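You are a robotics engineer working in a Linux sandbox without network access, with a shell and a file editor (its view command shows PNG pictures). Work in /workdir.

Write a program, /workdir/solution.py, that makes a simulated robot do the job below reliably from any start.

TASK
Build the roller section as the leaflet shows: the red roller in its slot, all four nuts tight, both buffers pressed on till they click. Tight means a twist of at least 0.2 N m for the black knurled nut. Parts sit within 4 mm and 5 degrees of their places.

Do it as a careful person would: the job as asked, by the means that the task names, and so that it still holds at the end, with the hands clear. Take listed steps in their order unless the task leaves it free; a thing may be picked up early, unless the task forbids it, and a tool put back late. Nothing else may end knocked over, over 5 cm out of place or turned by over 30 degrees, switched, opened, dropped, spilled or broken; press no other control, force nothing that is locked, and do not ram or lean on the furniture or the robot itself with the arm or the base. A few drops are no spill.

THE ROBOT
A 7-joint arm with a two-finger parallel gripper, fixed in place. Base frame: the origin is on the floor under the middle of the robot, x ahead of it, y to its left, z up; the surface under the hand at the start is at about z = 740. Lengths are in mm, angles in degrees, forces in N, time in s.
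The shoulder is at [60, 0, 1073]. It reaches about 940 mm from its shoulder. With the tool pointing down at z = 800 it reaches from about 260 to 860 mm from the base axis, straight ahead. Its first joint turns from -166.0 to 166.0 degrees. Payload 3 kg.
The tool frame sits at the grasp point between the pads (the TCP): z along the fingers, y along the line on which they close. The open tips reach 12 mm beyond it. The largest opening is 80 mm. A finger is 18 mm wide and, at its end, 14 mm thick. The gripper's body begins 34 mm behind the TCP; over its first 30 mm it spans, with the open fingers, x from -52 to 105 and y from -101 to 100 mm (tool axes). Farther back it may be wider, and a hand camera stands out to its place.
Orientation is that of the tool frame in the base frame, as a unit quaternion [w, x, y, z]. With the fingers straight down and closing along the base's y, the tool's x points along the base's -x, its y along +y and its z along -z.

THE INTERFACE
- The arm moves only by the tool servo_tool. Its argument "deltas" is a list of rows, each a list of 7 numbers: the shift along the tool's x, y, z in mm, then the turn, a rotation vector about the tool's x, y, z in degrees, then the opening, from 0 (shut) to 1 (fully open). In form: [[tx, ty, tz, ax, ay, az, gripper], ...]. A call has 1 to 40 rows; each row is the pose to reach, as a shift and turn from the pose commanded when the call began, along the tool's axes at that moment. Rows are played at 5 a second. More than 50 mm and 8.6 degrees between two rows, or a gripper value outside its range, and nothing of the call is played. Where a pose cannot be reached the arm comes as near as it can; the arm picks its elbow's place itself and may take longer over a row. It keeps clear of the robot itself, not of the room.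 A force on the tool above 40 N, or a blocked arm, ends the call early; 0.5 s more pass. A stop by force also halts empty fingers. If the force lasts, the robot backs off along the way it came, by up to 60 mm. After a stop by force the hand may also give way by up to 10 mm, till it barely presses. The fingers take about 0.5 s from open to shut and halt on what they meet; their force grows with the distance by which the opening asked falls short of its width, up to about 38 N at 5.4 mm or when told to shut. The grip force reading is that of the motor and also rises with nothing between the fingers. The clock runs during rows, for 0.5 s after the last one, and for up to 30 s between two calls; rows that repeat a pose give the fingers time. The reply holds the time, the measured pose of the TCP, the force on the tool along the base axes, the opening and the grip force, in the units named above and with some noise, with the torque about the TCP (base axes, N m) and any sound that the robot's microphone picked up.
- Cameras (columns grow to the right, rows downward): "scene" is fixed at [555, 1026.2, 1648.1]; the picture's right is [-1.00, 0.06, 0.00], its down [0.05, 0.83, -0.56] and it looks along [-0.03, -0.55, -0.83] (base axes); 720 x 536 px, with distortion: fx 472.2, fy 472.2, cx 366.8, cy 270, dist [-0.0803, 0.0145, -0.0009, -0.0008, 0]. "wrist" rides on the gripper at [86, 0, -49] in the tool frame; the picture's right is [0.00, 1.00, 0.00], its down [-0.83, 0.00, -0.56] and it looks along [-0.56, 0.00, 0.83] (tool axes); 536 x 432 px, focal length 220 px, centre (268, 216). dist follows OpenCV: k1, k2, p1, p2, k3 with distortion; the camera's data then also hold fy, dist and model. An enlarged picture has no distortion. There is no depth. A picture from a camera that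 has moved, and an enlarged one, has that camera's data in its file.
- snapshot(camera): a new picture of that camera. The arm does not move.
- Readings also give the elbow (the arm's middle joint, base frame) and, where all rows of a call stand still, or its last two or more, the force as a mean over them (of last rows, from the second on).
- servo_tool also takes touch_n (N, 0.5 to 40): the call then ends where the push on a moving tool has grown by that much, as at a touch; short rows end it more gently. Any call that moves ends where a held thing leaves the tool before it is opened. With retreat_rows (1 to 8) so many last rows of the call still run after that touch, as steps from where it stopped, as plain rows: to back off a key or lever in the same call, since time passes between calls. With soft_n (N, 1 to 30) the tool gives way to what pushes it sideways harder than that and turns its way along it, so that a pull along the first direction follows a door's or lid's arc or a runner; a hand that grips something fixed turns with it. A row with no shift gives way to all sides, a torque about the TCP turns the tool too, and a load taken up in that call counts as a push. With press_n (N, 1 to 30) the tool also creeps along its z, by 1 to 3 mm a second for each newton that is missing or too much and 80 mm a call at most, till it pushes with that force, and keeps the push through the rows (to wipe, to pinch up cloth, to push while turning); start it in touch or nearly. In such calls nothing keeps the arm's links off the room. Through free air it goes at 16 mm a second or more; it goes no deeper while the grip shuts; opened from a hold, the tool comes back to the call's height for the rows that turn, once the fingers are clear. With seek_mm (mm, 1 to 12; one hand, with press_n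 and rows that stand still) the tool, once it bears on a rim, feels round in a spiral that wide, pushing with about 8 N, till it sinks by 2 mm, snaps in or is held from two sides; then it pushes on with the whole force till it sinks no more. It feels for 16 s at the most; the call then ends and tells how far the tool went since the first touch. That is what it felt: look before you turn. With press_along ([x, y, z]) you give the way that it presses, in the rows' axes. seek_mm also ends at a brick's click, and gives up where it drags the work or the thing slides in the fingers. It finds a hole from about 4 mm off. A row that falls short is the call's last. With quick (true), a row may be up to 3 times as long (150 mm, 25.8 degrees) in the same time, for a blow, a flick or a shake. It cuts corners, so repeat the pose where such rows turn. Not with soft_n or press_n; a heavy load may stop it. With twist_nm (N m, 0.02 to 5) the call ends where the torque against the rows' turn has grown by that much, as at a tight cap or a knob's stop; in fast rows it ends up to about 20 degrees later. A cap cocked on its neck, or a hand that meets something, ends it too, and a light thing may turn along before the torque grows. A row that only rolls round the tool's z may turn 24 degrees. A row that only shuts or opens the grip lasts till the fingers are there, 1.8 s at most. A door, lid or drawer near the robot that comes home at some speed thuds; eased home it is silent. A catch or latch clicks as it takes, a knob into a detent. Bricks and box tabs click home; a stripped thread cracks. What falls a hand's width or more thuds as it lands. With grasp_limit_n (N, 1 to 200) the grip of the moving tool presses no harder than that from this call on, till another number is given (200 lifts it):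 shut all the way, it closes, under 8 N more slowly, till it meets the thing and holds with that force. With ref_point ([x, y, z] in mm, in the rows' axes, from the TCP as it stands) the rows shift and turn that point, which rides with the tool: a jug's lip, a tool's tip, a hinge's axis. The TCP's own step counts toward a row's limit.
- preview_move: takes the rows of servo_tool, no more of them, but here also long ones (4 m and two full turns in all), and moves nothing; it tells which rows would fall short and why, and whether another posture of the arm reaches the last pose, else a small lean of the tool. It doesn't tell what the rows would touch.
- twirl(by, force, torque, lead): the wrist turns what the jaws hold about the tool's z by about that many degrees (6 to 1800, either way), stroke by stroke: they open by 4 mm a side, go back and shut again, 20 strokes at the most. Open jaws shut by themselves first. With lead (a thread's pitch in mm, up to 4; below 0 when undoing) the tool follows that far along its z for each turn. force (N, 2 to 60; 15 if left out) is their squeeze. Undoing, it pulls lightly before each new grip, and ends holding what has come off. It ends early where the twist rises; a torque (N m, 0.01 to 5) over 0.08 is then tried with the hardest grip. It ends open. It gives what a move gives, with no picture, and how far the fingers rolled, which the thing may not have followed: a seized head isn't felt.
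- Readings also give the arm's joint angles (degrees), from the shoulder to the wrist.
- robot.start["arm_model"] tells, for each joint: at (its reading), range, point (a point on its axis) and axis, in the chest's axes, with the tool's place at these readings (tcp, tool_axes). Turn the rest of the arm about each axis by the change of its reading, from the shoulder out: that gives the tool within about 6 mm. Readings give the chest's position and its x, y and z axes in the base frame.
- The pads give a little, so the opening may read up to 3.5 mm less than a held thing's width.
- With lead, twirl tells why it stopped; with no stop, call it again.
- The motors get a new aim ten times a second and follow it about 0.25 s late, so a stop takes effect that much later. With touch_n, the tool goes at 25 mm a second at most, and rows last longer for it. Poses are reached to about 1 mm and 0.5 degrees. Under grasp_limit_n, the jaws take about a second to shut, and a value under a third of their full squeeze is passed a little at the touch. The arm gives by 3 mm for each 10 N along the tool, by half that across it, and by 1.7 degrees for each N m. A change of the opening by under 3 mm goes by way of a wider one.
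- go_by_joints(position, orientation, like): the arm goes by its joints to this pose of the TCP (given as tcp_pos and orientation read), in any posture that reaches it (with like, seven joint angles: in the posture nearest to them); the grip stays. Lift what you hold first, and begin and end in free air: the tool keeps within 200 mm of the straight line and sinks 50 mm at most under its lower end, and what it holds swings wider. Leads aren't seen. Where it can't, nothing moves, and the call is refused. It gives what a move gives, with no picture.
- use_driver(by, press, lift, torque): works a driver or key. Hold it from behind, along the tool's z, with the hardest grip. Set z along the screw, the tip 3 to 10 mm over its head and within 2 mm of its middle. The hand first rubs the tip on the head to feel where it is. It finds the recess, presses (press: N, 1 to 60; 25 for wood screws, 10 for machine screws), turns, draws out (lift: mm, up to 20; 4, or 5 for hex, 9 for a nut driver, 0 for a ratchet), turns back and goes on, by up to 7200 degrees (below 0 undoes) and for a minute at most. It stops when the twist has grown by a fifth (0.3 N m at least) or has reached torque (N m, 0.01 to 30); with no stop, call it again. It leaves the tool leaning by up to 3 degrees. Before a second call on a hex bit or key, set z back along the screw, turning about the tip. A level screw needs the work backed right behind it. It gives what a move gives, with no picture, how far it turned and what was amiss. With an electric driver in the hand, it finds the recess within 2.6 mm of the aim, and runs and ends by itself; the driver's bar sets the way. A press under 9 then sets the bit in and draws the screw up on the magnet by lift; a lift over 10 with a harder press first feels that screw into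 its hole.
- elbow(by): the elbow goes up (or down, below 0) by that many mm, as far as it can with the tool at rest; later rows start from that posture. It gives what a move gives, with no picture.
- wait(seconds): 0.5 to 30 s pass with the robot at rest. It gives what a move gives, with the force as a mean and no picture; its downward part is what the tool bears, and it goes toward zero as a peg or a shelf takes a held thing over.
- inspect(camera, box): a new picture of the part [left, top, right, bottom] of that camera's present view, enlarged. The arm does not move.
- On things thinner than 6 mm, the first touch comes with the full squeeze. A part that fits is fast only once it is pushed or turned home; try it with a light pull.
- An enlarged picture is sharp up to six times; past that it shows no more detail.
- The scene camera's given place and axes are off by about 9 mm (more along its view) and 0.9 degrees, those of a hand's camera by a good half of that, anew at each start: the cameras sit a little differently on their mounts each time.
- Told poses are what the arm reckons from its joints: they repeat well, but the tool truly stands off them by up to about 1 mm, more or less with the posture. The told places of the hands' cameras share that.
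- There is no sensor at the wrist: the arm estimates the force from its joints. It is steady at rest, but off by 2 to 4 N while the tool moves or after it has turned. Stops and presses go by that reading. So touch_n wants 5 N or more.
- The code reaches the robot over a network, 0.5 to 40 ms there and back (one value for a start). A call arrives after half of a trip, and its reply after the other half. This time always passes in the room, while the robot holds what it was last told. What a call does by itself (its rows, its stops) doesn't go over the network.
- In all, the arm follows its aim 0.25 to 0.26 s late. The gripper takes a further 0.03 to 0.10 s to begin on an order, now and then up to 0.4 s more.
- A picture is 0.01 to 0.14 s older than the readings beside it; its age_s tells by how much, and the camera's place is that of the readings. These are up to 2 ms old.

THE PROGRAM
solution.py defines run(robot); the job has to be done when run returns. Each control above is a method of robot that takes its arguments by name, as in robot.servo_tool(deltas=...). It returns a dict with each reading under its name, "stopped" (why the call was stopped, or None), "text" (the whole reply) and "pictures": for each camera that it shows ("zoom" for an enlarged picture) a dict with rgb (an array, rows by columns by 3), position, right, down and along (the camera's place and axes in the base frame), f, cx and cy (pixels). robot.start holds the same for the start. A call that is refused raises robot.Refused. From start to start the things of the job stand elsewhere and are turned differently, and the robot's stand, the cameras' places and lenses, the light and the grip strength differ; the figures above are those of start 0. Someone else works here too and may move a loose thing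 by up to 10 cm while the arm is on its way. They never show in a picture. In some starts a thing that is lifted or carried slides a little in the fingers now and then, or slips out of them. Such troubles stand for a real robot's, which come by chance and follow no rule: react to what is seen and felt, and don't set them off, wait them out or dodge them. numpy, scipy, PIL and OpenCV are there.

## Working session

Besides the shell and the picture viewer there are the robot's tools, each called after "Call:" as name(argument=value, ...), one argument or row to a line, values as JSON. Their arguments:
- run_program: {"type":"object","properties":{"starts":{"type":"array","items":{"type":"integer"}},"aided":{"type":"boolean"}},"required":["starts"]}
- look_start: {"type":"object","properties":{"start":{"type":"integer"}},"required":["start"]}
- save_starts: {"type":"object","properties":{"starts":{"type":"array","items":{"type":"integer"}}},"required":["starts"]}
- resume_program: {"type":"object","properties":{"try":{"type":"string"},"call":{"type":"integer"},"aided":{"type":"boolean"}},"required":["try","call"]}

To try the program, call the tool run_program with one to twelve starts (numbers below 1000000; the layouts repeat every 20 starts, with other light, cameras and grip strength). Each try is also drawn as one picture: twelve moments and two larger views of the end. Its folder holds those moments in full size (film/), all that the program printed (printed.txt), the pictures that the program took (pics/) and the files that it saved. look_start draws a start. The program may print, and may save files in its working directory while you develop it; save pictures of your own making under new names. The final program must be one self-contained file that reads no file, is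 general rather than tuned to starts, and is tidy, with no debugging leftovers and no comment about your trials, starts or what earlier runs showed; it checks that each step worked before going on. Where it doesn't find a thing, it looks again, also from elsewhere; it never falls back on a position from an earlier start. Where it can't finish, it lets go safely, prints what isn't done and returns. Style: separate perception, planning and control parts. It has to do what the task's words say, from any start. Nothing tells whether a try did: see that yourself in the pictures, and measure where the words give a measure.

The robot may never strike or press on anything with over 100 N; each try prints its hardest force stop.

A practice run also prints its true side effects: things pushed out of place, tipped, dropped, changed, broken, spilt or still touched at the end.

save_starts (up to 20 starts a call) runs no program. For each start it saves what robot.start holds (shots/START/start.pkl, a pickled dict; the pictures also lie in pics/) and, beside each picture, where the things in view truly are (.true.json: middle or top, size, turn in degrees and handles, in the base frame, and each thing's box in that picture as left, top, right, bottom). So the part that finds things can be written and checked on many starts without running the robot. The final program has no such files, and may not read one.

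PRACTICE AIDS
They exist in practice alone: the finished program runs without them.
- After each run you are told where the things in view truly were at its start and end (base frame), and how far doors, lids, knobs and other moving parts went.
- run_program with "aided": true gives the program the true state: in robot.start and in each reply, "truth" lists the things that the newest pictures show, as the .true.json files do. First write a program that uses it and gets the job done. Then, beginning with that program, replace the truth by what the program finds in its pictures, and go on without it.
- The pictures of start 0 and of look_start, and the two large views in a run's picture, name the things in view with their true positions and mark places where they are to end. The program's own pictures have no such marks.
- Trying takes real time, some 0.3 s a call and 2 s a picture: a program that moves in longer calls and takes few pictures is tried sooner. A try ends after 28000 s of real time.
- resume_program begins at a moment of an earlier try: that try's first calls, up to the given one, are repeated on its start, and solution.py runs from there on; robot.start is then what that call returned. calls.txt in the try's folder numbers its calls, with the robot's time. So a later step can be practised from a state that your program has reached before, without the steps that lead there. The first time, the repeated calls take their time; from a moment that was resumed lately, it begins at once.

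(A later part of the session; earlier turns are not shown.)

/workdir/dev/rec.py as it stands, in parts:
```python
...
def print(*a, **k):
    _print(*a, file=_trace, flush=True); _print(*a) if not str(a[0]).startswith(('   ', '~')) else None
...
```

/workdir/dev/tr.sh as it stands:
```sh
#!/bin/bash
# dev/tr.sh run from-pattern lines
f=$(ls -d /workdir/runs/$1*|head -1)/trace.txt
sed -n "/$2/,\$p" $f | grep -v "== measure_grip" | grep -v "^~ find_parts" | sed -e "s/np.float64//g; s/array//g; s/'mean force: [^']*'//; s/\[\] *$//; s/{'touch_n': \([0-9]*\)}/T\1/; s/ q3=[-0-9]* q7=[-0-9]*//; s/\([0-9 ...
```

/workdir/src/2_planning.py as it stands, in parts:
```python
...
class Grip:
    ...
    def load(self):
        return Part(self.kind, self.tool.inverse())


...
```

Call:
run_program(
  starts=[100,101,102,103,104,105,106,107,108,109,110,111],
)

```text
start 100: the program ran to its end; ended at 1194 s after 755 calls; force stops 0; side effects: none; picture: runs/037_start100/film.png
truly, at the start (base frame, mm): grey drum roller middle [695.0, 90.0, 770.0], turned 135.0 degrees; grey drum roller middle [599.0, 186.0, 770.0], turned 135.0 degrees; grey drum roller middle [827.0, 170.0, 770.0], turned 135.0 degrees; red brake roller middle [647.0, 138.0, 770.0], turned 135.0 degrees; grey drum roller middle [779.0, 218.0, 770.0], turned 135.0 degrees; blue keeper bar middle [430.0, 416.0, 758.0], turned 135.0 degrees; blue keeper bar middle [386.0, 376.0, 758.0], turned 132.0 degrees; black knurled nut middle [383.0, 671.0, 753.0], turned 135.0 degrees; black knurled nut middle [343.0, 711.0, 753.0], turned 135.0 degrees; yellow end buffer middle [286.0, 739.0, 768.0], turned 131.0 degrees; black knurled nut middle [343.0, 612.0, 753.0], turned 138.0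 degrees; black knurled nut middle [313.0, 652.0, 753.0], turned 143.0 degrees; yellow end buffer middle [261.0, 706.0, 768.0], turned 130.0 degrees; leaflet middle [296.0, 268.0, 873.0], turned 135.0 degrees
truly, at the end (base frame, mm): grey drum roller middle [650.0, 349.0, 782.0], turned 135.0 degrees; grey drum roller middle [604.0, 394.0, 782.0], turned 135.0 degrees; grey drum roller middle [559.0, 439.0, 782.0], turned 135.0 degrees; red brake roller middle [514.0, 485.0, 782.0], turned 135.0 degrees; grey drum roller middle [469.0, 529.0, 782.0], turned 135.0 degrees; blue keeper bar middle [592.0, 470.0, 790.0], turned 135.0 degrees; blue keeper bar middle [526.0, 406.0, 790.0], turned 135.0 degrees; black knurled nut middle [722.0, 339.0, 800.0], turned 112.0 degrees; black knurled nut middle [459.0, 602.0, 800.0], turned 111.0 degrees; yellow end buffer middle [422.0, 602.0, 810.0], turned 131.0 degrees; black knurled nut middle [658.0, 275.0, 800.0], turned 114.0 degrees; black knurled nut middle [395.0, 538.0, 800.0], turned 120.0 degrees; yellow end buffer middle [395.0, 576.0, 810.0], turned 175.0 degrees; leaflet middle [296.0, 268.0, 873.0], turned 135.0 degrees
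The roller section is built.
real time 895.0300924777985

start 101: the program ran to its end; ended at 1216 s after 743 calls; force stops 0; side effects: none; picture: runs/037_start101/film.png
truly, at the start (base frame, mm): grey drum roller middle [555.0, -428.0, 770.0], turned 90.0 degrees; grey drum roller middle [555.0, -292.0, 770.0], turned 90.0 degrees; grey drum roller middle [705.0, -464.0, 770.0], turned 90.0 degrees; red brake roller middle [555.0, -360.0, 770.0], turned 90.0 degrees; grey drum roller middle [705.0, -396.0, 770.0], turned 90.0 degrees; blue keeper bar middle [591.0, 23.0, 758.0], turned 87.0 degrees; blue keeper bar middle [535.0, 29.0, 758.0], turned 88.0 degrees; black knurled nut middle [754.0, 217.0, 753.0], turned 85.0 degrees; black knurled nut middle [729.0, 274.0, 753.0], turned 95.0 degrees; yellow end buffer middle [758.0, 325.0, 768.0], turned 81.0 degrees; black knurled nut middle [702.0, 206.0, 753.0], turned 91.0 degrees; black knurled nut middle [685.0, 260.0, 753.0], turned 90.0 degrees; yellow end buffer middle [692.0, 330.0, 768.0], turned 83.0 degrees; leaflet middle [392.0, -70.0, 873.0], turned 89.0 degrees
truly, at the end (base frame, mm): grey drum roller middle [706.0, -213.0, 782.0], turned 90.0 degrees; grey drum roller middle [706.0, -149.0, 782.0], turned 90.0 degrees; grey drum roller middle [706.0, -85.0, 782.0], turned 90.0 degrees; red brake roller middle [706.0, -21.0, 782.0], turned 90.0 degrees; grey drum roller middle [706.0, 43.0, 782.0], turned 90.0 degrees; blue keeper bar middle [751.0, -85.0, 790.0], turned 90.0 degrees; blue keeper bar middle [661.0, -85.0, 790.0], turned 90.0 degrees; black knurled nut middle [750.0, -271.0, 800.0], turned 69.0 degrees; black knurled nut middle [750.0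, 101.0, 800.0], turned 79.0 degrees; yellow end buffer middle [724.0, 128.0, 810.0], turned 81.0 degrees; black knurled nut middle [660.0, -271.0, 800.0], turned 58.0 degrees; black knurled nut middle [660.0, 101.0, 800.0], turned 74.0 degrees; yellow end buffer middle [686.0, 128.0, 810.0], turned 38.0 degrees; leaflet middle [392.0, -70.0, 873.0], turned 89.0 degrees
roller 1: roller 1 did not go down into its place
roller 4: something is in the way over the place of roller 4
The roller section is built.
real time 918.7225384712219

start 102: the program ran to its end; ended at 662 s after 313 calls; force stops 1, the hardest at 40 N; side effects: none; picture: runs/037_start102/film.png
truly, at the start (base frame, mm): grey drum roller middle [695.0, 90.0, 770.0], turned 135.0 degrees; grey drum roller middle [599.0, 186.0, 770.0], turned 135.0 degrees; grey drum roller middle [827.0, 170.0, 770.0], turned 135.0 degrees; red brake roller middle [647.0, 138.0, 770.0], turned 135.0 degrees; grey drum roller middle [779.0, 218.0, 770.0], turned 135.0 degrees; blue keeper bar middle [427.0, 415.0, 758.0], turned 130.0 degrees; blue keeper bar middle [393.0, 379.0, 758.0], turned 135.0 degrees; black knurled nut middle [381.0, 650.0, 753.0], turned 132.0 degrees; black knurled nut middle [354.0, 690.0, 753.0], turned 141.0 degrees; yellow end buffer middle [303.0, 749.0, 768.0], turned 134.0 degrees; black knurled nut middle [340.0, 629.0, 753.0], turned 135.0 degrees; black knurled nut middle [301.0, 668.0, 753.0], turned 135.0 degrees; yellow end buffer middle [253.0, 695.0, 768.0], turned 133.0 degrees; leaflet middle [333.0, 219.0, 873.0], turned 134.0 degrees
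truly, at the end (base frame, mm): grey drum roller middle [649.0, 347.0, 782.0], turned 135.0 degrees; grey drum roller middle [603.0, 393.0, 782.0], turned 135.0 degrees; grey drum roller middle [560.0, 439.0, 782.0], turned 135.0 degrees; red brake roller middle [513.0, 483.0, 782.0], turned 135.0 degrees; grey drum roller middle [467.0, 528.0, 782.0], turned 135.0 degrees; blue keeper bar middle [591.0, 471.0, 791.0], turned 135.0 degrees; blue keeper bar middle [393.0, 379.0, 758.0], turned 135.0 degrees; black knurled nut middle [381.0, 650.0, 753.0], turned 132.0 degrees; black knurled nut middle [354.0, 690.0, 753.0], turned 141.0 degrees; yellow end buffer middle [303.0, 749.0, 768.0], turned 134.0 degrees; black knurled nut middle [340.0, 629.0, 753.0], turned 135.0 degrees; black knurled nut middle [301.0, 668.0, 753.0], turned 135.0 degrees; yellow end buffer middle [253.0, 695.0, 768.0], turned 133.0 degrees; leaflet middle [333.0, 219.0, 873.0], turned 134.0 degrees
bar 2: the grey roller is not where it was
roller 3: the hand has no room to take the grey roller
roller 3: the hand has no room to take the grey roller
roller 3: the hand has no room to take the grey roller
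roller 3: the hand has no room to take the grey roller
roller 3: the hand has no room to take the grey roller
roller 3: the hand has no room to take the grey roller
roller 3: the hand has no room to take the grey roller
roller 3: the hand has no room to take the grey roller
roller 3: the hand has no room to take the grey roller
roller 3: the hand has no room to take the grey roller
Stopped: roller 3 could not be fitted. Not done: roller 3, bar 2, nut 1, nut 2, nut 3, nut 4, buffer 1, buffer 2.
real time 756.2284564971924

start 103: the program ran to its end; ended at 1212 s after 792 calls; force stops 0; side effects: none; picture: runs/037_start103/film.png
truly, at the start (base frame, mm): grey drum roller middle [695.0, 90.0, 770.0], turned 135.0 degrees; grey drum roller middle [599.0, 186.0, 770.0], turned 135.0 degrees; grey drum roller middle [827.0, 170.0, 770.0], turned 135.0 degrees; red brake roller middle [647.0, 138.0, 770.0], turned 135.0 degrees; grey drum roller middle [779.0, 218.0, 770.0], turned 135.0 degrees; blue keeper bar middle [436.0, 429.0, 758.0], turned 135.0 degrees; blue keeper bar middle [387.0, 369.0, 758.0], turned 135.0 degrees; black knurled nut middle [383.0, 671.0, 753.0], turned 135.0 degrees; black knurled nut middle [359.0, 709.0, 753.0], turned 135.0 degrees; yellow end buffer middle [320.0, 747.0, 768.0], turned 132.0 degrees; black knurled nut middle [337.0, 612.0, 753.0], turned 137.0 degrees; black knurled nut middle [294.0, 684.0, 753.0], turned 136.0 degrees; yellow end buffer middle [273.0, 730.0, 768.0], turned 131.0 degrees; leaflet middle [297.0, 271.0, 873.0], turned 134.0 degrees
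truly, at the end (base frame, mm): grey drum roller middle [650.0, 349.0, 782.0], turned 135.0 degrees; grey drum roller middle [605.0, 393.0, 782.0], turned 135.0 degrees; grey drum roller middle [559.0, 439.0, 782.0], turned 135.0 degrees; red brake roller middle [514.0, 485.0, 782.0], turned 135.0 degrees; grey drum roller middle [469.0, 530.0, 782.0], turned 135.0 degrees; blue keeper bar middle [591.0, 471.0, 790.0], turned 135.0 degrees; blue keeper bar middle [527.0, 406.0, 790.0], turned 135.0 degrees; black knurled nut middle [722.0, 339.0, 800.0], turned 114.0 degrees; black knurled nut middle [459.0, 602.0, 800.0], turned 113.0 degrees; yellow end buffer middle [422.0, 602.0, 810.0], turned 132.0 degrees; black knurled nut middle [658.0, 275.0, 800.0], turned 115.0 degrees; black knurled nut middle [395.0, 538.0, 800.0], turned 113.0 degrees; yellow end buffer middle [395.0, 576.0, 810.0], turned 85.0 degrees; leaflet middle [297.0, 271.0, 873.0], turned 134.0 degrees
The roller section is built.
real time 911.401777267456

start 104: the program ran to its end; ended at 1213 s after 734 calls; force stops 0; side effects: none; picture: runs/037_start104/film.png
truly, at the start (base frame, mm): grey drum roller middle [695.0, 90.0, 770.0], turned 135.0 degrees; grey drum roller middle [599.0, 186.0, 770.0], turned 135.0 degrees; grey drum roller middle [827.0, 170.0, 770.0], turned 135.0 degrees; red brake roller middle [647.0, 138.0, 770.0], turned 135.0 degrees; grey drum roller middle [779.0, 218.0, 770.0], turned 135.0 degrees; blue keeper bar middle [417.0, 445.0, 758.0], turned 132.0 degrees; blue keeper bar middle [361.0, 390.0, 758.0], turned 132.0 degrees; black knurled nut middle [383.0, 671.0, 753.0], turned 135.0 degrees; black knurled nut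 middle [341.0, 695.0, 753.0], turned 124.0 degrees; yellow end buffer middle [321.0, 748.0, 768.0], turned 138.0 degrees; black knurled nut middle [355.0, 623.0, 753.0], turned 135.0 degrees; black knurled nut middle [301.0, 668.0, 753.0], turned 135.0 degrees; yellow end buffer middle [273.0, 717.0, 768.0], turned 136.0 degrees; leaflet middle [340.0, 220.0, 873.0], turned 135.0 degrees
truly, at the end (base frame, mm): grey drum roller middle [650.0, 349.0, 782.0], turned 135.0 degrees; grey drum roller middle [605.0, 394.0, 782.0], turned 135.0 degrees; grey drum roller middle [560.0, 439.0, 782.0], turned 135.0 degrees; red brake roller middle [514.0, 485.0, 782.0], turned 135.0 degrees; grey drum roller middle [469.0, 529.0, 782.0], turned 135.0 degrees; blue keeper bar middle [591.0, 471.0, 790.0], turned 135.0 degrees; blue keeper bar middle [527.0, 406.0, 790.0], turned 135.0 degrees; black knurled nut middle [722.0, 339.0, 800.0], turned 112.0 degrees; black knurled nut middle [459.0, 602.0, 800.0], turned 60.0 degrees; yellow end buffer middle [422.0, 602.0, 810.0], turned 138.0 degrees; black knurled nut middle [658.0, 275.0, 800.0], turned 114.0 degrees; black knurled nut middle [395.0, 538.0, 800.0], turned 114.0 degrees; yellow end buffer middle [395.0, 576.0, 810.0], turned -171.0 degrees; leaflet middle [340.0, 220.0, 873.0], turned 135.0 degrees
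nut 2: a move was stopped: stopped in row 10: the held thing left the tool; the commanded pose is now the measured one
The roller section is built.
real time 875.516569852829

start 105: the program ran to its end; ended at 1632 s after 754 calls; force stops 0; side effects: none; picture: runs/037_start105/film.png
truly, at the start (base frame, mm): grey drum roller middle [695.0, 90.0, 770.0], turned 135.0 degrees; grey drum roller middle [599.0, 186.0, 770.0], turned 135.0 degrees; grey drum roller middle [827.0, 170.0, 770.0], turned 135.0 degrees; red brake roller middle [647.0, 138.0, 770.0], turned 135.0 degrees; grey drum roller middle [779.0, 218.0, 770.0], turned 135.0 degrees; blue keeper bar middle [436.0, 417.0, 758.0], turned 138.0 degrees; blue keeper bar middle [393.0, 373.0, 758.0], turned 135.0 degrees; black knurled nut middle [383.0, 671.0, 753.0], turned 135.0 degrees; black knurled nut middle [337.0, 727.0, 753.0], turned 131.0 degrees; yellow end buffer middle [289.0, 743.0, 768.0], turned 131.0 degrees; black knurled nut middle [340.0, 629.0, 753.0], turned 135.0 degrees; black knurled nut middle [301.0, 668.0, 753.0], turned 135.0 degrees; yellow end buffer middle [274.0, 700.0, 768.0], turned 139.0 degrees; leaflet middle [340.0, 220.0, 873.0], turned 135.0 degrees
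truly, at the end (base frame, mm): grey drum roller middle [649.0, 348.0, 782.0], turned 135.0 degrees; grey drum roller middle [604.0, 394.0, 782.0], turned 135.0 degrees; grey drum roller middle [559.0, 439.0, 782.0], turned 135.0 degrees; red brake roller middle [514.0, 484.0, 782.0], turned 135.0 degrees; grey drum roller middle [469.0, 529.0, 782.0], turned 135.0 degrees; blue keeper bar middle [591.0, 471.0, 790.0], turned 135.0 degrees; blue keeper bar middle [526.0, 407.0, 790.0], turned 135.0 degrees; black knurled nut middle [683.0, 443.0, 745.0], turned 115.0 degrees; black knurled nut middle [722.0, 339.0, 800.0], turned 115.0 degrees; yellow end buffer middle [289.0, 743.0, 768.0], turned 131.0 degrees; black knurled nut middle [459.0, 602.0, 800.0], turned 133.0 degrees; black knurled nut middle [658.0, 275.0, 800.0], turned 117.0 degrees; yellow end buffer middle [274.0, 700.0, 768.0], turned 139.0 degrees; leaflet middle [340.0, 220.0, 873.0], turned 135.0 degrees
roller 5: a move was stopped: stopped in row 24: the held thing left the tool; the commanded pose is now the measured one
nut 1: a move was stopped: stopped in row 38: the held thing left the tool; the commanded pose is now the measured one
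nut 1: the hand has no room to take the nut
nut 2: a move was stopped: stopped in row 6: the held thing left the tool; the commanded pose is now the measured one
nut 2: the hand has no room to take the nut
nut 4: the nut is not where it was
nut 4: the hand has no room to take the nut
nut 4: the nut is not where it was
nut 4: the hand has no room to take the nut
nut 4: the hand has no room to take the nut
nut 4: the hand has no room to take the nut
nut 4: the nut is not where it was
nut 4: the hand has no room to take the nut
nut 4: the nut is not where it was
nut 4: the hand has no room to take the nut
Stopped: nut 4 could not be fitted. Not done: nut 4, buffer 1, buffer 2.
real time 1400.4313900470734

start 106: the program ran to its end; ended at 1196 s after 724 calls; force stops 0; side effects: none; picture: runs/037_start106/film.png
truly, at the start (base frame, mm): grey drum roller middle [695.0, 90.0, 770.0], turned 135.0 degrees; grey drum roller middle [599.0, 186.0, 770.0], turned 135.0 degrees; grey drum roller middle [827.0, 170.0, 770.0], turned 135.0 degrees; red brake roller middle [647.0, 138.0, 770.0], turned 135.0 degrees; grey drum roller middle [779.0, 218.0, 770.0], turned 135.0 degrees; blue keeper bar middle [430.0, 416.0, 758.0], turned 135.0 degrees; blue keeper bar middle [391.0, 377.0, 758.0], turned 135.0 degrees; black knurled nut middle [386.0, 687.0, 753.0], turned 133.0 degrees; black knurled nut middle [332.0, 723.0, 753.0], turned 133.0 degrees; yellow end buffer middle [290.0, 757.0, 768.0], turned 135.0 degrees; black knurled nut middle [357.0, 629.0, 753.0], turned 130.0 degrees; black knurled nut middle [315.0, 651.0, 753.0], turned 145.0 degrees; yellow end buffer middle [258.0, 693.0, 768.0], turned 149.0 degrees; leaflet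 middle [304.0, 253.0, 873.0], turned 137.0 degrees
truly, at the end (base frame, mm): grey drum roller middle [650.0, 348.0, 782.0], turned 135.0 degrees; grey drum roller middle [604.0, 394.0, 782.0], turned 135.0 degrees; grey drum roller middle [559.0, 439.0, 782.0], turned 135.0 degrees; red brake roller middle [514.0, 484.0, 782.0], turned 135.0 degrees; grey drum roller middle [469.0, 530.0, 782.0], turned 135.0 degrees; blue keeper bar middle [591.0, 471.0, 790.0], turned 135.0 degrees; blue keeper bar middle [527.0, 407.0, 790.0], turned 135.0 degrees; black knurled nut middle [722.0, 339.0, 800.0], turned 105.0 degrees; black knurled nut middle [459.0, 602.0, 800.0], turned 111.0 degrees; yellow end buffer middle [422.0, 602.0, 810.0], turned 134.0 degrees; black knurled nut middle [658.0, 275.0, 800.0], turned 107.0 degrees; black knurled nut middle [395.0, 538.0, 800.0], turned 123.0 degrees; yellow end buffer middle [395.0, 576.0, 810.0], turned -167.0 degrees; leaflet middle [304.0, 253.0, 873.0], turned 137.0 degrees
nut 1: the nut is not where it was
The roller section is built.
real time 888.9321701526642

start 107: the program ran to its end; ended at 749 s after 242 calls; force stops 0; side effects: none; picture: runs/037_start107/film.png
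truly, at the start (base frame, mm): grey drum roller middle [555.0, -428.0, 770.0], turned 90.0 degrees; grey drum roller middle [555.0, -292.0, 770.0], turned 90.0 degrees; grey drum roller middle [705.0, -464.0, 770.0], turned 90.0 degrees; red brake roller middle [555.0, -360.0, 770.0], turned 90.0 degrees; grey drum roller middle [705.0, -396.0, 770.0], turned 90.0 degrees; blue keeper bar middle [589.0, -9.0, 758.0], turned 90.0 degrees; blue keeper bar middle [513.0, 21.0, 744.0], turned 91.0 degrees; black knurled nut middle [728.0, 214.0, 753.0], turned 95.0 degrees; black knurled nut middle [745.0, 260.0, 753.0], turned 90.0 degrees; yellow end buffer middle [759.0, 325.0, 768.0], turned 90.0 degrees; black knurled nut middle [685.0, 204.0, 753.0], turned 90.0 degrees; black knurled nut middle [685.0, 260.0, 753.0], turned 90.0 degrees; yellow end buffer middle [698.0, 306.0, 768.0], turned 112.0 degrees; leaflet middle [388.0, -67.0, 873.0], turned 90.0 degrees
truly, at the end (base frame, mm): grey drum roller middle [705.0, -149.0, 782.0], turned 90.0 degrees; grey drum roller middle [706.0, -85.0, 782.0], turned 90.0 degrees; red brake roller middle [705.0, -21.0, 782.0], turned 90.0 degrees; grey drum roller middle [705.0, 43.0, 782.0], turned 90.0 degrees; blue keeper bar middle [589.0, -9.0, 758.0], turned 90.0 degrees; blue keeper bar middle [513.0, 21.0, 744.0], turned 91.0 degrees; black knurled nut middle [728.0, 214.0, 753.0], turned 95.0 degrees; black knurled nut middle [745.0, 260.0, 753.0], turned 90.0 degrees; yellow end buffer middle [759.0, 325.0, 768.0], turned 90.0 degrees; black knurled nut middle [685.0, 204.0, 753.0], turned 90.0 degrees; black knurled nut middle [685.0, 260.0, 753.0], turned 90.0 degrees; yellow end buffer middle [698.0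, 306.0, 768.0], turned 112.0 degrees; leaflet middle [388.0, -67.0, 873.0], turned 90.0 degrees
roller 3: a move was stopped: stopped in row 6: the held thing left the tool; the commanded pose is now the measured one
roller 5: the grey roller is not where it was
roller 5: the grey roller is not where it was
roller 5: the grey roller is not where it was
roller 5: the hand has no room to take the grey roller
roller 5: no loose grey roller is in sight
roller 5: the hand has no room to take the grey roller
roller 5: the grey roller is not where it was
roller 5: the hand has no room to take the grey roller
roller 5: no loose grey roller is in sight
roller 5: the hand has no room to take the grey roller
Stopped: roller 5 could not be fitted. Not done: roller 5, bar 1, bar 2, nut 1, nut 2, nut 3, nut 4, buffer 1, buffer 2.
real time 958.6168632507324

start 108: the program ran to its end; ended at 1286 s after 766 calls; force stops 0; side effects: none; picture: runs/037_start108/film.png
truly, at the start (base frame, mm): grey drum roller middle [695.0, 90.0, 770.0], turned 135.0 degrees; grey drum roller middle [599.0, 186.0, 770.0], turned 135.0 degrees; grey drum roller middle [827.0, 170.0, 770.0], turned 135.0 degrees; red brake roller middle [647.0, 138.0, 770.0], turned 135.0 degrees; grey drum roller middle [779.0, 218.0, 770.0], turned 135.0 degrees; blue keeper bar middle [422.0, 417.0, 758.0], turned 132.0 degrees; blue keeper bar middle [392.0, 369.0, 758.0], turned 136.0 degrees; black knurled nut middle [368.0, 661.0, 753.0], turned 129.0 degrees; black knurled nut middle [343.0, 711.0, 753.0], turned 135.0 degrees; yellow end buffer middle [297.0, 729.0, 768.0], turned 138.0 degrees; black knurled nut middle [336.0, 613.0, 753.0], turned 129.0 degrees; black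 knurled nut middle [315.0, 679.0, 753.0], turned 137.0 degrees; yellow end buffer middle [261.0, 708.0, 768.0], turned 135.0 degrees; leaflet middle [297.0, 258.0, 873.0], turned 134.0 degrees
truly, at the end (base frame, mm): grey drum roller middle [650.0, 349.0, 782.0], turned 135.0 degrees; grey drum roller middle [605.0, 394.0, 782.0], turned 135.0 degrees; grey drum roller middle [559.0, 439.0, 782.0], turned 135.0 degrees; red brake roller middle [515.0, 484.0, 782.0], turned 135.0 degrees; grey drum roller middle [469.0, 530.0, 782.0], turned 135.0 degrees; blue keeper bar middle [591.0, 471.0, 790.0], turned 135.0 degrees; blue keeper bar middle [527.0, 407.0, 790.0], turned 135.0 degrees; black knurled nut middle [459.0, 602.0, 800.0], turned 106.0 degrees; black knurled nut middle [722.0, 339.0, 800.0], turned 110.0 degrees; yellow end buffer middle [422.0, 602.0, 810.0], turned 138.0 degrees; black knurled nut middle [395.0, 538.0, 800.0], turned 106.0 degrees; black knurled nut middle [658.0, 275.0, 800.0], turned 111.0 degrees; yellow end buffer middle [395.0, 576.0, 810.0], turned 91.0 degrees; leaflet middle [297.0, 258.0, 873.0], turned 134.0 degrees
roller 1: a move was stopped: stopped in row 6: the held thing left the tool; the commanded pose is now the measured one
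roller 5: a move was stopped: stopped in row 14: the held thing left the tool; the commanded pose is now the measured one
nut 3: the nut is not where it was
The roller section is built.
real time 963.7616937160492

start 109: the program ran to its end; ended at 1184 s after 738 calls; force stops 0; side effects: none; picture: runs/037_start109/film.png
truly, at the start (base frame, mm): grey drum roller middle [695.0, 90.0, 770.0], turned 135.0 degrees; grey drum roller middle [599.0, 186.0, 770.0], turned 135.0 degrees; grey drum roller middle [827.0, 170.0, 770.0], turned 135.0 degrees; red brake roller middle [647.0, 138.0, 770.0], turned 135.0 degrees; grey drum roller middle [779.0, 218.0, 770.0], turned 135.0 degrees; blue keeper bar middle [434.0, 417.0, 758.0], turned 133.0 degrees; blue keeper bar middle [401.0, 382.0, 758.0], turned 136.0 degrees; black knurled nut middle [375.0, 657.0, 753.0], turned 131.0 degrees; black knurled nut middle [337.0, 695.0, 753.0], turned 143.0 degrees; yellow end buffer middle [286.0, 753.0, 768.0], turned 142.0 degrees; black knurled nut middle [340.0, 613.0, 753.0], turned 129.0 degrees; black knurled nut middle [301.0, 668.0, 753.0], turned 135.0 degrees; yellow end buffer middle [274.0, 700.0, 768.0], turned 139.0 degrees; leaflet middle [340.0, 220.0, 873.0], turned 135.0 degrees
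truly, at the end (base frame, mm): grey drum roller middle [650.0, 348.0, 782.0], turned 135.0 degrees; grey drum roller middle [604.0, 393.0, 782.0], turned 135.0 degrees; grey drum roller middle [560.0, 439.0, 782.0], turned 135.0 degrees; red brake roller middle [514.0, 484.0, 782.0], turned 135.0 degrees; grey drum roller middle [469.0, 529.0, 782.0], turned 135.0 degrees; blue keeper bar middle [591.0, 471.0, 790.0], turned 135.0 degrees; blue keeper bar middle [527.0, 406.0, 790.0], turned 135.0 degrees; black knurled nut middle [722.0, 339.0, 800.0], turned 108.0 degrees; black knurled nut middle [459.0, 602.0, 800.0], turned 122.0 degrees; yellow end buffer middle [421.0, 602.0, 810.0], turned 143.0 degrees; black knurled nut middle [658.0, 275.0, 800.0], turned 107.0 degrees; black knurled nut middle [395.0, 538.0, 800.0], turned 113.0 degrees; yellow end buffer middle [395.0, 576.0, 810.0], turned -176.0 degrees; leaflet middle [340.0, 220.0, 873.0], turned 135.0 degrees
roller 5: the grey roller has left the fingers
The roller section is built.
real time 915.8970394134521

start 110: the program ran to its end; ended at 1389 s after 792 calls; force stops 0; side effects: none; picture: runs/037_start110/film.png
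truly, at the start (base frame, mm): grey drum roller middle [695.0, 90.0, 770.0], turned 135.0 degrees; grey drum roller middle [599.0, 186.0, 770.0], turned 135.0 degrees; grey drum roller middle [827.0, 170.0, 770.0], turned 135.0 degrees; red brake roller middle [647.0, 138.0, 770.0], turned 135.0 degrees; grey drum roller middle [779.0, 218.0, 770.0], turned 135.0 degrees; blue keeper bar middle [437.0, 414.0, 758.0], turned 138.0 degrees; blue keeper bar middle [395.0, 370.0, 758.0], turned 135.0 degrees; black knurled nut middle [367.0, 664.0, 753.0], turned 139.0 degrees; black knurled nut middle [319.0, 716.0, 753.0], turned 153.0 degrees; yellow end buffer middle [288.0, 751.0, 768.0], turned 133.0 degrees; black knurled nut middle [340.0, 629.0, 753.0], turned 135.0 degrees; black knurled nut middle [301.0, 668.0, 753.0], turned 135.0 degrees; yellow end buffer middle [259.0, 706.0, 768.0], turned 137.0 degrees; leaflet middle [313.0, 254.0, 873.0], turned 132.0 degrees
truly, at the end (base frame, mm): grey drum roller middle [650.0, 348.0, 782.0], turned 135.0 degrees; grey drum roller middle [605.0, 394.0, 782.0], turned 135.0 degrees; grey drum roller middle [560.0, 439.0, 782.0], turned 135.0 degrees; red brake roller middle [514.0, 484.0, 782.0], turned 135.0 degrees; grey drum roller middle [469.0, 530.0, 782.0], turned 135.0 degrees; blue keeper bar middle [591.0, 471.0, 790.0], turned 135.0 degrees; blue keeper bar middle [527.0, 406.0, 790.0], turned 135.0 degrees; black knurled nut middle [722.0, 339.0, 800.0], turned 112.0 degrees; black knurled nut middle [459.0, 602.0, 800.0], turned 125.0 degrees; yellow end buffer middle [422.0, 602.0, 810.0], turned 135.0 degrees; black knurled nut middle [395.0, 538.0, 800.0], turned 122.0 degrees; black knurled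 nut middle [658.0, 275.0, 800.0], turned 109.0 degrees; yellow end buffer middle [395.0, 576.0, 810.0], turned 93.0 degrees; leaflet middle [313.0, 254.0, 873.0], turned 132.0 degrees
roller 2: a move was stopped: stopped in row 8: the held thing left the tool; the commanded pose is now the measured one
nut 2: a move was stopped: stopped in row 11: the held thing left the tool; the commanded pose is now the measured one
nut 3: a move was stopped: stopped in row 37: the held thing left the tool; the commanded pose is now the measured one
nut 4: the hand has no room to take the nut
The roller section is built.
real time 1062.0356228351593

start 111: the program ran to its end; ended at 2454 s after 1846 calls; force stops 0; side effects: none; picture: runs/037_start111/film.png
truly, at the start (base frame, mm): grey drum roller middle [695.0, 90.0, 770.0], turned 135.0 degrees; grey drum roller middle [599.0, 186.0, 770.0], turned 135.0 degrees; grey drum roller middle [827.0, 170.0, 770.0], turned 135.0 degrees; red brake roller middle [647.0, 138.0, 770.0], turned 135.0 degrees; grey drum roller middle [779.0, 218.0, 770.0], turned 135.0 degrees; blue keeper bar middle [445.0, 422.0, 758.0], turned 134.0 degrees; blue keeper bar middle [388.0, 369.0, 758.0], turned 133.0 degrees; black knurled nut middle [383.0, 671.0, 753.0], turned 135.0 degrees; black knurled nut middle [339.0, 690.0, 753.0], turned 134.0 degrees; yellow end buffer middle [319.0, 746.0, 768.0], turned 139.0 degrees; black knurled nut middle [351.0, 642.0, 753.0], turned 133.0 degrees; black knurled nut middle [279.0, 679.0, 753.0], turned 123.0 degrees; yellow end buffer middle [258.0, 723.0, 768.0], turned 138.0 degrees; leaflet middle [336.0, 215.0, 873.0], turned 135.0 degrees
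truly, at the end (base frame, mm): grey drum roller middle [650.0, 349.0, 782.0], turned 135.0 degrees; grey drum roller middle [605.0, 394.0, 782.0], turned 135.0 degrees; grey drum roller middle [559.0, 439.0, 782.0], turned 135.0 degrees; red brake roller middle [514.0, 485.0, 782.0], turned 135.0 degrees; grey drum roller middle [469.0, 529.0, 782.0], turned 135.0 degrees; blue keeper bar middle [591.0, 471.0, 790.0], turned 135.0 degrees; blue keeper bar middle [527.0, 406.0, 790.0], turned 135.0 degrees; black knurled nut middle [722.0, 339.0, 800.0], turned 109.0 degrees; black knurled nut middle [396.0, 538.0, 800.0], turned -156.0 degrees; yellow end buffer middle [319.0, 746.0, 768.0], turned 139.0 degrees; black knurled nut middle [459.0, 602.0, 800.0], turned 117.0 degrees; black knurled nut middle [658.0, 275.0, 800.0], turned 107.0 degrees; yellow end buffer middle [258.0, 723.0, 768.0], turned 138.0 degrees; leaflet middle [336.0, 215.0, 873.0], turned 135.0 degrees
nut 2: a move was stopped: stopped in row 13: the held thing left the tool; the commanded pose is now the measured one
nut 2: nut 2 is not on its post
nut 4: nut 4 did not come tight
nut 4: nut 4 did not come tight
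nut 4: nut 4 did not come tight
nut 4: nut 4 did not come tight
nut 4: nut 4 did not come tight
nut 4: nut 4 did not come tight
nut 4: nut 4 did not come tight
nut 4: nut 4 did not come tight
nut 4: nut 4 did not come tight
nut 4: nut 4 did not come tight
Stopped: nut 4 could not be fitted. Not done: nut 4, buffer 1, buffer 2.
real time 1642.5796852111816
```

```bash
cd /workdir; cat dev/slips.py | head -30; grep -n "stopped" runs/037_start102/trace.txt | cut -c1-260 | head; echo; dev/tr.sh 037_start102 "== make_way bar 2" 40 170
```

```text
import pickle,glob,numpy as np,os
n=0
for f in sorted(glob.glob('/workdir/runs/*/log.pkl')):
    try: log=pickle.load(open(f,'rb'))
    except Exception as e: continue
    t0=None
    for i,(name,kw,r,*_) in enumerate(log):
        if not isinstance(r,dict) or "tcp_pos" not in r: continue
        if name=='servo_tool' and kw.get('grasp_limit_n')==200 and kw['deltas'][-1][6]==0 and r['gripper_width']>5 and len(kw['deltas'])==3:
            t0=(i,r['clock'],np.array(r['tcp_pos']),r['gripper_width'])
        if r.get('stopped') and 'held thing left' in r['stopped'] and t0:
            print(os.path.basename(os.path.dirname(f)),'call',i,'(+%d)'%(i-t0[0]),'w %.0f'%t0[3],'dt %.1f'%(r['clock']-t0[1]),'d',(np.array(r['tcp_pos'])-t0[2]).round(), 'rows',len(kw.get('deltas',[])),r['stopped'][:18], 'thud' if 'thud' in r['text'] else '')
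216:   #189 servo n=3 {'grasp_limit_n': 200} p=[560.0, 439.3, 810.3] F=[-0.5, 0.2, 0.7] M=0.1 w=80.0 q3=-10 q7=-100 t=305.2 ['mean force: [-1.56, -1.31, 3.21]', 'stops so far: 1, the hardest at 40 N', 'stopped in row 1: the force on the tool passed its limit a

~ == make_way bar 2 real 295
 #188 servo n=11 p=[560.7, 439.7, 810.2] F=[-0.1, 0.0, 1.0] M=0.18 w=79.8 t=304.5 
 #189 servo n=3 {'grasp_limit_n': 200} p=[560.0, 439.3, 810.3] F=[-0.5, 0.2, 0.7] M=0.1 w=80.0 t=305.2 [, 'stops so far: 1, the hardest at 40 N', 'stopped in row 1: the f
 #190 servo n=3 {'grasp_limit_n': 200} p=[560.0, 439.3, 810.2] F=[-0.4, -0.4, 0.3] M=0.1 w=80.0 t=306.5 [, 'stops so far: 1, the hardest at 40 N']
bar 2: the grey roller is not where it was
~ == recover bar 2 real 298
 #191 servo n=3 {'grasp_limit_n': 200} p=[560.0, 439.3, 810.3] F=[-0.2, -0.3, 0.1] M=0.09 w=80.0 t=307.6 [, 'stops so far: 1, the hardest at 40 N']
 #192 servo n=9 T25 p=[559.7, 438.9, 869.1] F=[-0.1, 0.3, -0.6] M=-0.16 w=80.0 t=311.0 ['stops so far: 1, the hardest at 40 N']
~ state 192
~ == fetch roller 3 real 299
~ == survey real 299
 #193 servo n=18 p=[566.9, 444.3, 1080.0] F=[-0.1, -1.1, 1.9] M=0.25 w=80.0 t=315.2 ['stops so far: 1, the hardest at 40 N']
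 #195 servo n=9 p=[755.8, 269.8, 1079.8] F=[1.0, 0.4, -0.9] M=0.06 w=80.0 t=317.6 ['stops so far: 1, the hardest at 40 N']
 #197 servo n=17 p=[316.8, 610.1, 1080.2] F=[0.5, -1.6, -0.4] M=0.04 w=80.0 t=321.6 ['stops so far: 1, the hardest at 40 N']
~ find_leaflet (([402.82, 284.4 , 739.83]), (133.41)) (7.7s)
~ grey roller [560.44 438.34 782.27] x[-0.71 0.7 0. ] z[-0. -0. 1.] seen 0.94 (9.7s)
~ keeper bar [391.55 375.62 754.24] x[-0.71 0.71 -0.01] z[-0.32 -0.31 0.9 ] seen 0.98 (14.6s)
~ nut [301.55 667.81 752.53] x[-0.7 0.7 -0.13] z[-0.1 0.09 0.99] seen 1.00
~ nut [341.29 628.22 752.93] x[-0.7 0.7 -0.09] z[-0.06 0.07 1. ] seen 1.00
~ nut [355.39 689.19 752.45] x[-0.7 0.7 -0.15] z[-0.1 0.11 0.99] seen 0.99
~ nut [382.05 649.68 752.3 ] x[-0.71 0.71 -0.04] z[-0.03 0.03 1. ] seen 0.95 (7.1s)
~ buffer [304.29 748.5 766.24] x[-0.71 0.71 0.01] z[ 0. -0.01 1. ] seen 1.00
~ buffer [253.88 695.2 766.35] x[-0.71 0.71 0.01] z[ 0.01 -0. 1. ] seen 0.98 (4.7s)
~ plan_pick None (0.3s)
 #200 servo n=21 p=[618.7, 493.2, 897.2] F=[1.0, -0.5, -0.4] M=0.17 w=80.0 t=339.4 ['stops so far: 1, the hardest at 40 N']
 #202 servo n=6 p=[553.4, 432.2, 897.3] F=[-1.5, -0.5, 0.5] M=-0.04 w=80.0 t=341.2 ['stops so far: 1, the hardest at 40 N']
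~ measure grey roller [560.39 439.21 781.89] x[-0.71 0.7 -0. ] z[0. 0. 1.] seen 0.95 (0.1s)
~ plan_pick None (0.8s)
~ plan_pick None (2.5s)
~ plan_pick None (4.3s)
~ plan_pick None (2.3s)
~ plan_pick None (3.3s)
roller 3: the hand has no room to take the grey roller
~ == recover roller 3 real 374
 #204 servo n=3 {'grasp_limit_n': 200} p=[553.5, 432.2, 897.3] F=[-1.6, -0.6, 0.4] M=-0.07 w=80.0 t=346.6 [, 'stops so far: 1, the hardest at 40 N']
~ state 204
~ == fetch roller 3 real 375
~ == survey real 375
 #205 servo n=25 p=[633.6, 237.4, 1079.7] F=[-3.2, -2.7, -1.4] M=0.0 w=80.0 t=352.2 ['stops so far: 1, the hardest at 40 N']
 #207 servo n=15 p=[263.8, 550.9, 1080.2] F=[-1.5, -2.2, 0.8] M=-0.11 w=80.0 t=355.8 ['stops so far: 1, the hardest at 40 N']
```

```bash
cd /workdir && python3 - <<'E'
import pickle,numpy as np
log=pickle.load(open('runs/037_start102/log.pkl','rb'))
print(log[189][2]['text']); print(log[189][1]); print(log[188][1]['deltas'][-4:])
E
grep -n "make_way bar 1" -A60 runs/037_start102/trace.txt | grep -v "^.*~ " | sed -e "s/'mean force: [^']*'//" | cut -c1-150 | head -50; python3 dev/slips.py | grep "^037"
```

```text
clock: 305.2
tcp_pos: [560.0, 439.3, 810.3]
orientation: [0.003, 0.925, -0.381, 0.0]
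force: [-0.5, 0.2, 0.7]
mean force: [-1.56, -1.31, 3.21]
moment: [0.24, 0.14, 0.1]
gripper_width: 80.0
gripper_force: 0.1
joint angles: [50.0, 41.2, -9.5, 99.2, 9.4, 40.7, -99.6]
elbow: [243.9, 197.1, 1257.0]
joints allow a turn about the tool's z of: [240.0, -140.0]
chest position: [0.0, -0.0, 1073.1]
chest axes: [[1.0, 0.0, 0.0], [0.0, 1.0, 0.0], [0.0, 0.0, 1.0]]
stops so far: 1, the hardest at 40 N
stopped in row 1: the force on the tool passed its limit at 40 N (the readings are from after the stop); the commanded pose is now the measured one
{'deltas': [[0.0, 0.0, 0.0, 0.0, 0.0, 0.0, 0.0], [0.0, 0.0, 0.0, 0.0, 0.0, 0.0, 0.0], [0.0, 0.0, 0.0, 0.0, 0.0, 0.0, 0.0]], 'grasp_limit_n': 200}
[[31.495654348328408, 44.43384874907375, 35.280859891297396, -0.47635937766952163, -0.06571704071124154, 0.10701258767518432, 1.0], [31.487050729004768, 44.553761693397014, 48.71971327482691, -0.47635937766952163, -0.06571704071124154, 0.10701258767518432, 1.0], [31.484182855896886, 44.59373267483811, 53.19933106933671, -0.47635937766952163, -0.06571704071124154, 0.10701258767518432, 1.0], [31.484182855896886, 44.59373267483811, 53.19933106933671, -0.4763593776636116, -0.06571704071623904, 0.1070125876752107, 1.0]]
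166-   #131 servo n=7  p=[648.9, 347.1, 810.4] F=[0.0, 0.4, 0.0] M=-0.18 w=80.0 q3=-11 q7=-111 t=240.9 
167-   #132 servo n=3 {'grasp_limit_n': 200} p=[648.9, 347.4, 810.0] F=[-1.2, 0.4, 1.2] M=-0.23 w=67.5 q3=-11 q7=-111 t=242.2 []
168-   #133 servo n=3 {'grasp_limit_n': 200} p=[648.9, 347.4, 810.0] F=[-0.5, 0.9, -0.7] M=-0.21 w=80.0 q3=-11 q7=-111 t=243.6 []
169-   #134 servo n=8  p=[603.4, 391.6, 810.4] F=[-0.9, 0.9, 0.3] M=-0.23 w=80.0 q3=-11 q7=-107 t=245.8 []
170-   #135 servo n=3 {'grasp_limit_n': 200} p=[603.7, 391.9, 810.7] F=[-0.7, 0.4, 1.0] M=-0.18 w=67.5 q3=-11 q7=-107 t=247.1 []
171-   #136 servo n=3 {'grasp_limit_n': 200} p=[603.2, 391.7, 810.3] F=[-1.7, 1.0, 0.2] M=-0.09 w=80.0 q3=-11 q7=-107 t=248.4 []
172-   #137 servo n=8  p=[557.9, 437.2, 810.3] F=[-0.3, 0.5, -0.8] M=-0.19 w=80.0 q3=-10 q7=-101 t=250.7 
173-   #138 servo n=3 {'grasp_limit_n': 200} p=[558.1, 437.5, 810.5] F=[-0.1, 0.3, -0.9] M=-0.19 w=67.5 q3=-10 q7=-100 t=252.0 []
174-   #139 servo n=3 {'grasp_limit_n': 200} p=[558.0, 437.4, 810.2] F=[-0.1, 0.1, -1.6] M=-0.21 w=80.0 q3=-10 q7=-100 t=253.3 []
175-   #140 servo n=8  p=[513.0, 482.6, 810.2] F=[-0.8, -0.2, -0.3] M=-0.22 w=80.0 q3=-9 q7=-94 t=255.6 
176-   #141 servo n=3 {'grasp_limit_n': 200} p=[512.9, 482.8, 810.3] F=[-0.4, 0.4, -0.5] M=-0.24 w=67.5 q3=-9 q7=-94 t=256.9 []
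177-   #142 servo n=3 {'grasp_limit_n': 200} p=[512.9, 482.8, 810.3] F=[-0.6, 0.0, -0.2] M=-0.25 w=80.0 q3=-9 q7=-94 t=258.2 []
178-   #143 servo n=8  p=[468.4, 528.0, 810.1] F=[-0.6, 0.9, 0.2] M=-0.2 w=80.0 q3=-9 q7=-89 t=260.5 
179-   #144 servo n=3 {'grasp_limit_n': 200} p=[468.0, 527.8, 810.1] F=[-0.5, 0.7, 0.1] M=-0.23 w=67.5 q3=-9 q7=-89 t=261.8 []
180-   #145 servo n=3 {'grasp_limit_n': 200} p=[468.0, 527.8, 810.0] F=[-0.9, 0.9, 0.2] M=-0.23 w=80.0 q3=-9 q7=-89 t=263.1 []
181-   #146 servo n=6  p=[468.2, 527.8, 855.2] F=[-0.7, -1.8, 0.6] M=-0.24 w=80.0 q3=-10 q7=-88 t=264.9 
185-   #147 servo n=8  p=[548.5, 392.9, 874.7] F=[0.0, 0.4, -0.7] M=-0.25 w=80.0 q3=-13 q7=-98 t=267.3 
186-   #151 servo n=6  p=[483.1, 331.2, 875.0] F=[0.1, -0.6, -0.3] M=-0.08 w=80.0 q3=-16 q7=-98 t=269.2 
189-   #155 servo n=7  p=[400.2, 435.1, 837.3] F=[-1.1, 1.3, -1.1] M=-0.33 w=80.0 q3=-12 q7=-83 t=271.9 
190-   #156 servo n=6 {'touch_n': 10} p=[404.2, 437.5, 791.5] F=[0.3, -1.4, 2.0] M=0.06 w=32.0 q3=-9 q7=-84 t=274.5 
192-   #158 servo n=10 {'touch_n': 7} p=[406.3, 439.4, 766.8] F=[0.5, 0.1, -0.5] M=0.17 w=32.0 q3=-8 q7=-85 t=277.2 
193-   #159 servo n=3 {'grasp_limit_n': 200} p=[406.2, 439.4, 766.9] F=[-0.6, 0.0, -0.1] M=0.16 w=15.5 q3=-8 q7=-84 t=278.5 []
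194-   #160 servo n=6  p=[406.4, 439.0, 792.0] F=[-0.5, 0.3, -3.2] M=-0.03 w=15.5 q3=-9 q7=-84 t=280.3 
195-   #161 servo n=6  p=[406.0, 439.1, 837.2] F=[-1.2, 0.1, -4.0] M=0.09 w=15.5 q3=-11 q7=-82 t=282.0 
197-   #162 servo n=10  p=[568.4, 492.5, 856.7] F=[-1.0, -1.2, -3.2] M=0.04 w=15.5 q3=-10 q7=-96 t=284.7 
198-   #163 servo n=6 {'touch_n': 10} p=[568.3, 493.0, 827.1] F=[0.3, 1.5, -1.0] M=0.07 w=15.5 q3=-10 q7=-96 t=286.9 
199-   #164 servo n=3  p=[568.3, 493.1, 827.2] F=[0.1, 1.8, -1.2] M=0.05 w=15.5 q3=-10 q7=-96 t=288.0 []
202-   #169 servo n=3  p=[568.4, 492.0, 825.6] F=[-0.1, 2.2, -1.2] M=0.09 w=15.5 q3=-10 q7=-96 t=289.3 []
205-   #174 servo n=3  p=[568.4, 492.0, 825.6] F=[-0.1, 2.4, -1.3] M=0.05 w=15.5 q3=-10 q7=-96 t=290.7 []
206-   #175 servo n=12 {'touch_n': 7} p=[568.7, 492.4, 809.7] F=[1.4, -0.3, -0.9] M=-0.16 w=15.5 q3=-9 q7=-96 t=293.6 
209-   #180 servo n=5 {'touch_n': 7} p=[569.1, 492.7, 808.6] F=[-0.6, 0.0, -1.8] M=-0.03 w=15.5 q3=-9 q7=-96 t=295.4 
210-   #181 servo n=9 {'touch_n': 7} p=[569.0, 492.9, 803.6] F=[0.0, 0.0, -0.9] M=0.0 w=15.5 q3=-9 q7=-96 t=297.7 
211-   #182 servo n=3 {'grasp_limit_n': 200} p=[569.1, 492.8, 803.6] F=[0.1, -0.7, 0.3] M=0.08 w=24.5 q3=-9 q7=-96 t=298.8 []
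212-   #183 servo n=10  p=[569.2, 493.1, 863.5] F=[0.3, -0.6, -0.2] M=0.19 w=24.5 q3=-11 q7=-96 t=301.3 
215-   #188 servo n=11  p=[560.7, 439.7, 810.2] F=[-0.1, 0.0, 1.0] M=0.18 w=79.8 q3=-10 q7=-100 t=304.5 
216-   #189 servo n=3 {'grasp_limit_n': 200} p=[560.0, 439.3, 810.3] F=[-0.5, 0.2, 0.7] M=0.1 w=80.0 q3=-10 q7=-100 t=305.2 [, 'stops so far: 1, the h
217-   #190 servo n=3 {'grasp_limit_n': 200} p=[560.0, 439.3, 810.2] F=[-0.4, -0.4, 0.3] M=0.1 w=80.0 q3=-10 q7=-100 t=306.5 [, 'stops so far: 1, the 
218-bar 2: the grey roller is not where it was
220-   #191 servo n=3 {'grasp_limit_n': 200} p=[560.0, 439.3, 810.3] F=[-0.2, -0.3, 0.1] M=0.09 w=80.0 q3=-10 q7=-100 t=307.6 [, 'stops so far: 1, the
221-   #192 servo n=9 {'touch_n': 25} p=[559.7, 438.9, 869.1] F=[-0.1, 0.3, -0.6] M=-0.16 w=80.0 q3=-10 q7=-98 t=311.0 ['stops so far: 1, the hardest 
225-   #193 servo n=18  p=[566.9, 444.3, 1080.0] F=[-0.1, -1.1, 1.9] M=0.25 w=80.0 q3=-5 q7=-156 t=315.2 ['stops so far: 1, the hardest at 40 N']
037_start101 call 114 (+3) w 73 dt 10.9 d [151. 144.  60.] rows 5 stopped in row 1:  
037_start104 call 364 (+2) w 24 dt 5.3 d [ 87. -68.  69.] rows 13 stopped in row 10: 
037_start105 call 123 (+2) w 73 dt 8.6 d [-21. 234.  70.] rows 27 stopped in row 24: 
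037_start105 call 297 (+2) w 25 dt 14.7 d [ 365. -265.   34.] rows 40 stopped in row 38: 
037_start105 call 429 (+1) w 25 dt 2.1 d [ 0.  0. 24.] rows 6 stopped in row 6:  
037_start107 call 80 (+1) w 73 dt 2.4 d [ 0.  0. 26.] rows 6 stopped in row 6:  
037_start108 call 40 (+1) w 73 dt 2.4 d [-0.  0. 25.] rows 6 stopped in row 6:  
037_start108 call 140 (+2) w 73 dt 6.5 d [ 48. 152.  23.] rows 27 stopped in row 14: 
037_start109 call 121 (+3) w 73 dt 11.2 d [-46. 257.  47.] rows 5 stopped in row 5:  
037_start110 call 61 (+2) w 73 dt 6.9 d [42. 50. 22.] rows 38 stopped in row 8:  
037_start110 call 399 (+2) w 25 dt 5.7 d [ 91. -76.  64.] rows 16 stopped in row 11: 
037_start110 call 512 (+2) w 25 dt 15.8 d [ 235. -366.   22.] rows 40 stopped in row 37: 
037_start111 call 377 (+2) w 26 dt 5.7 d [116. -84.  70.] rows 13 stopped in row 13: 
```

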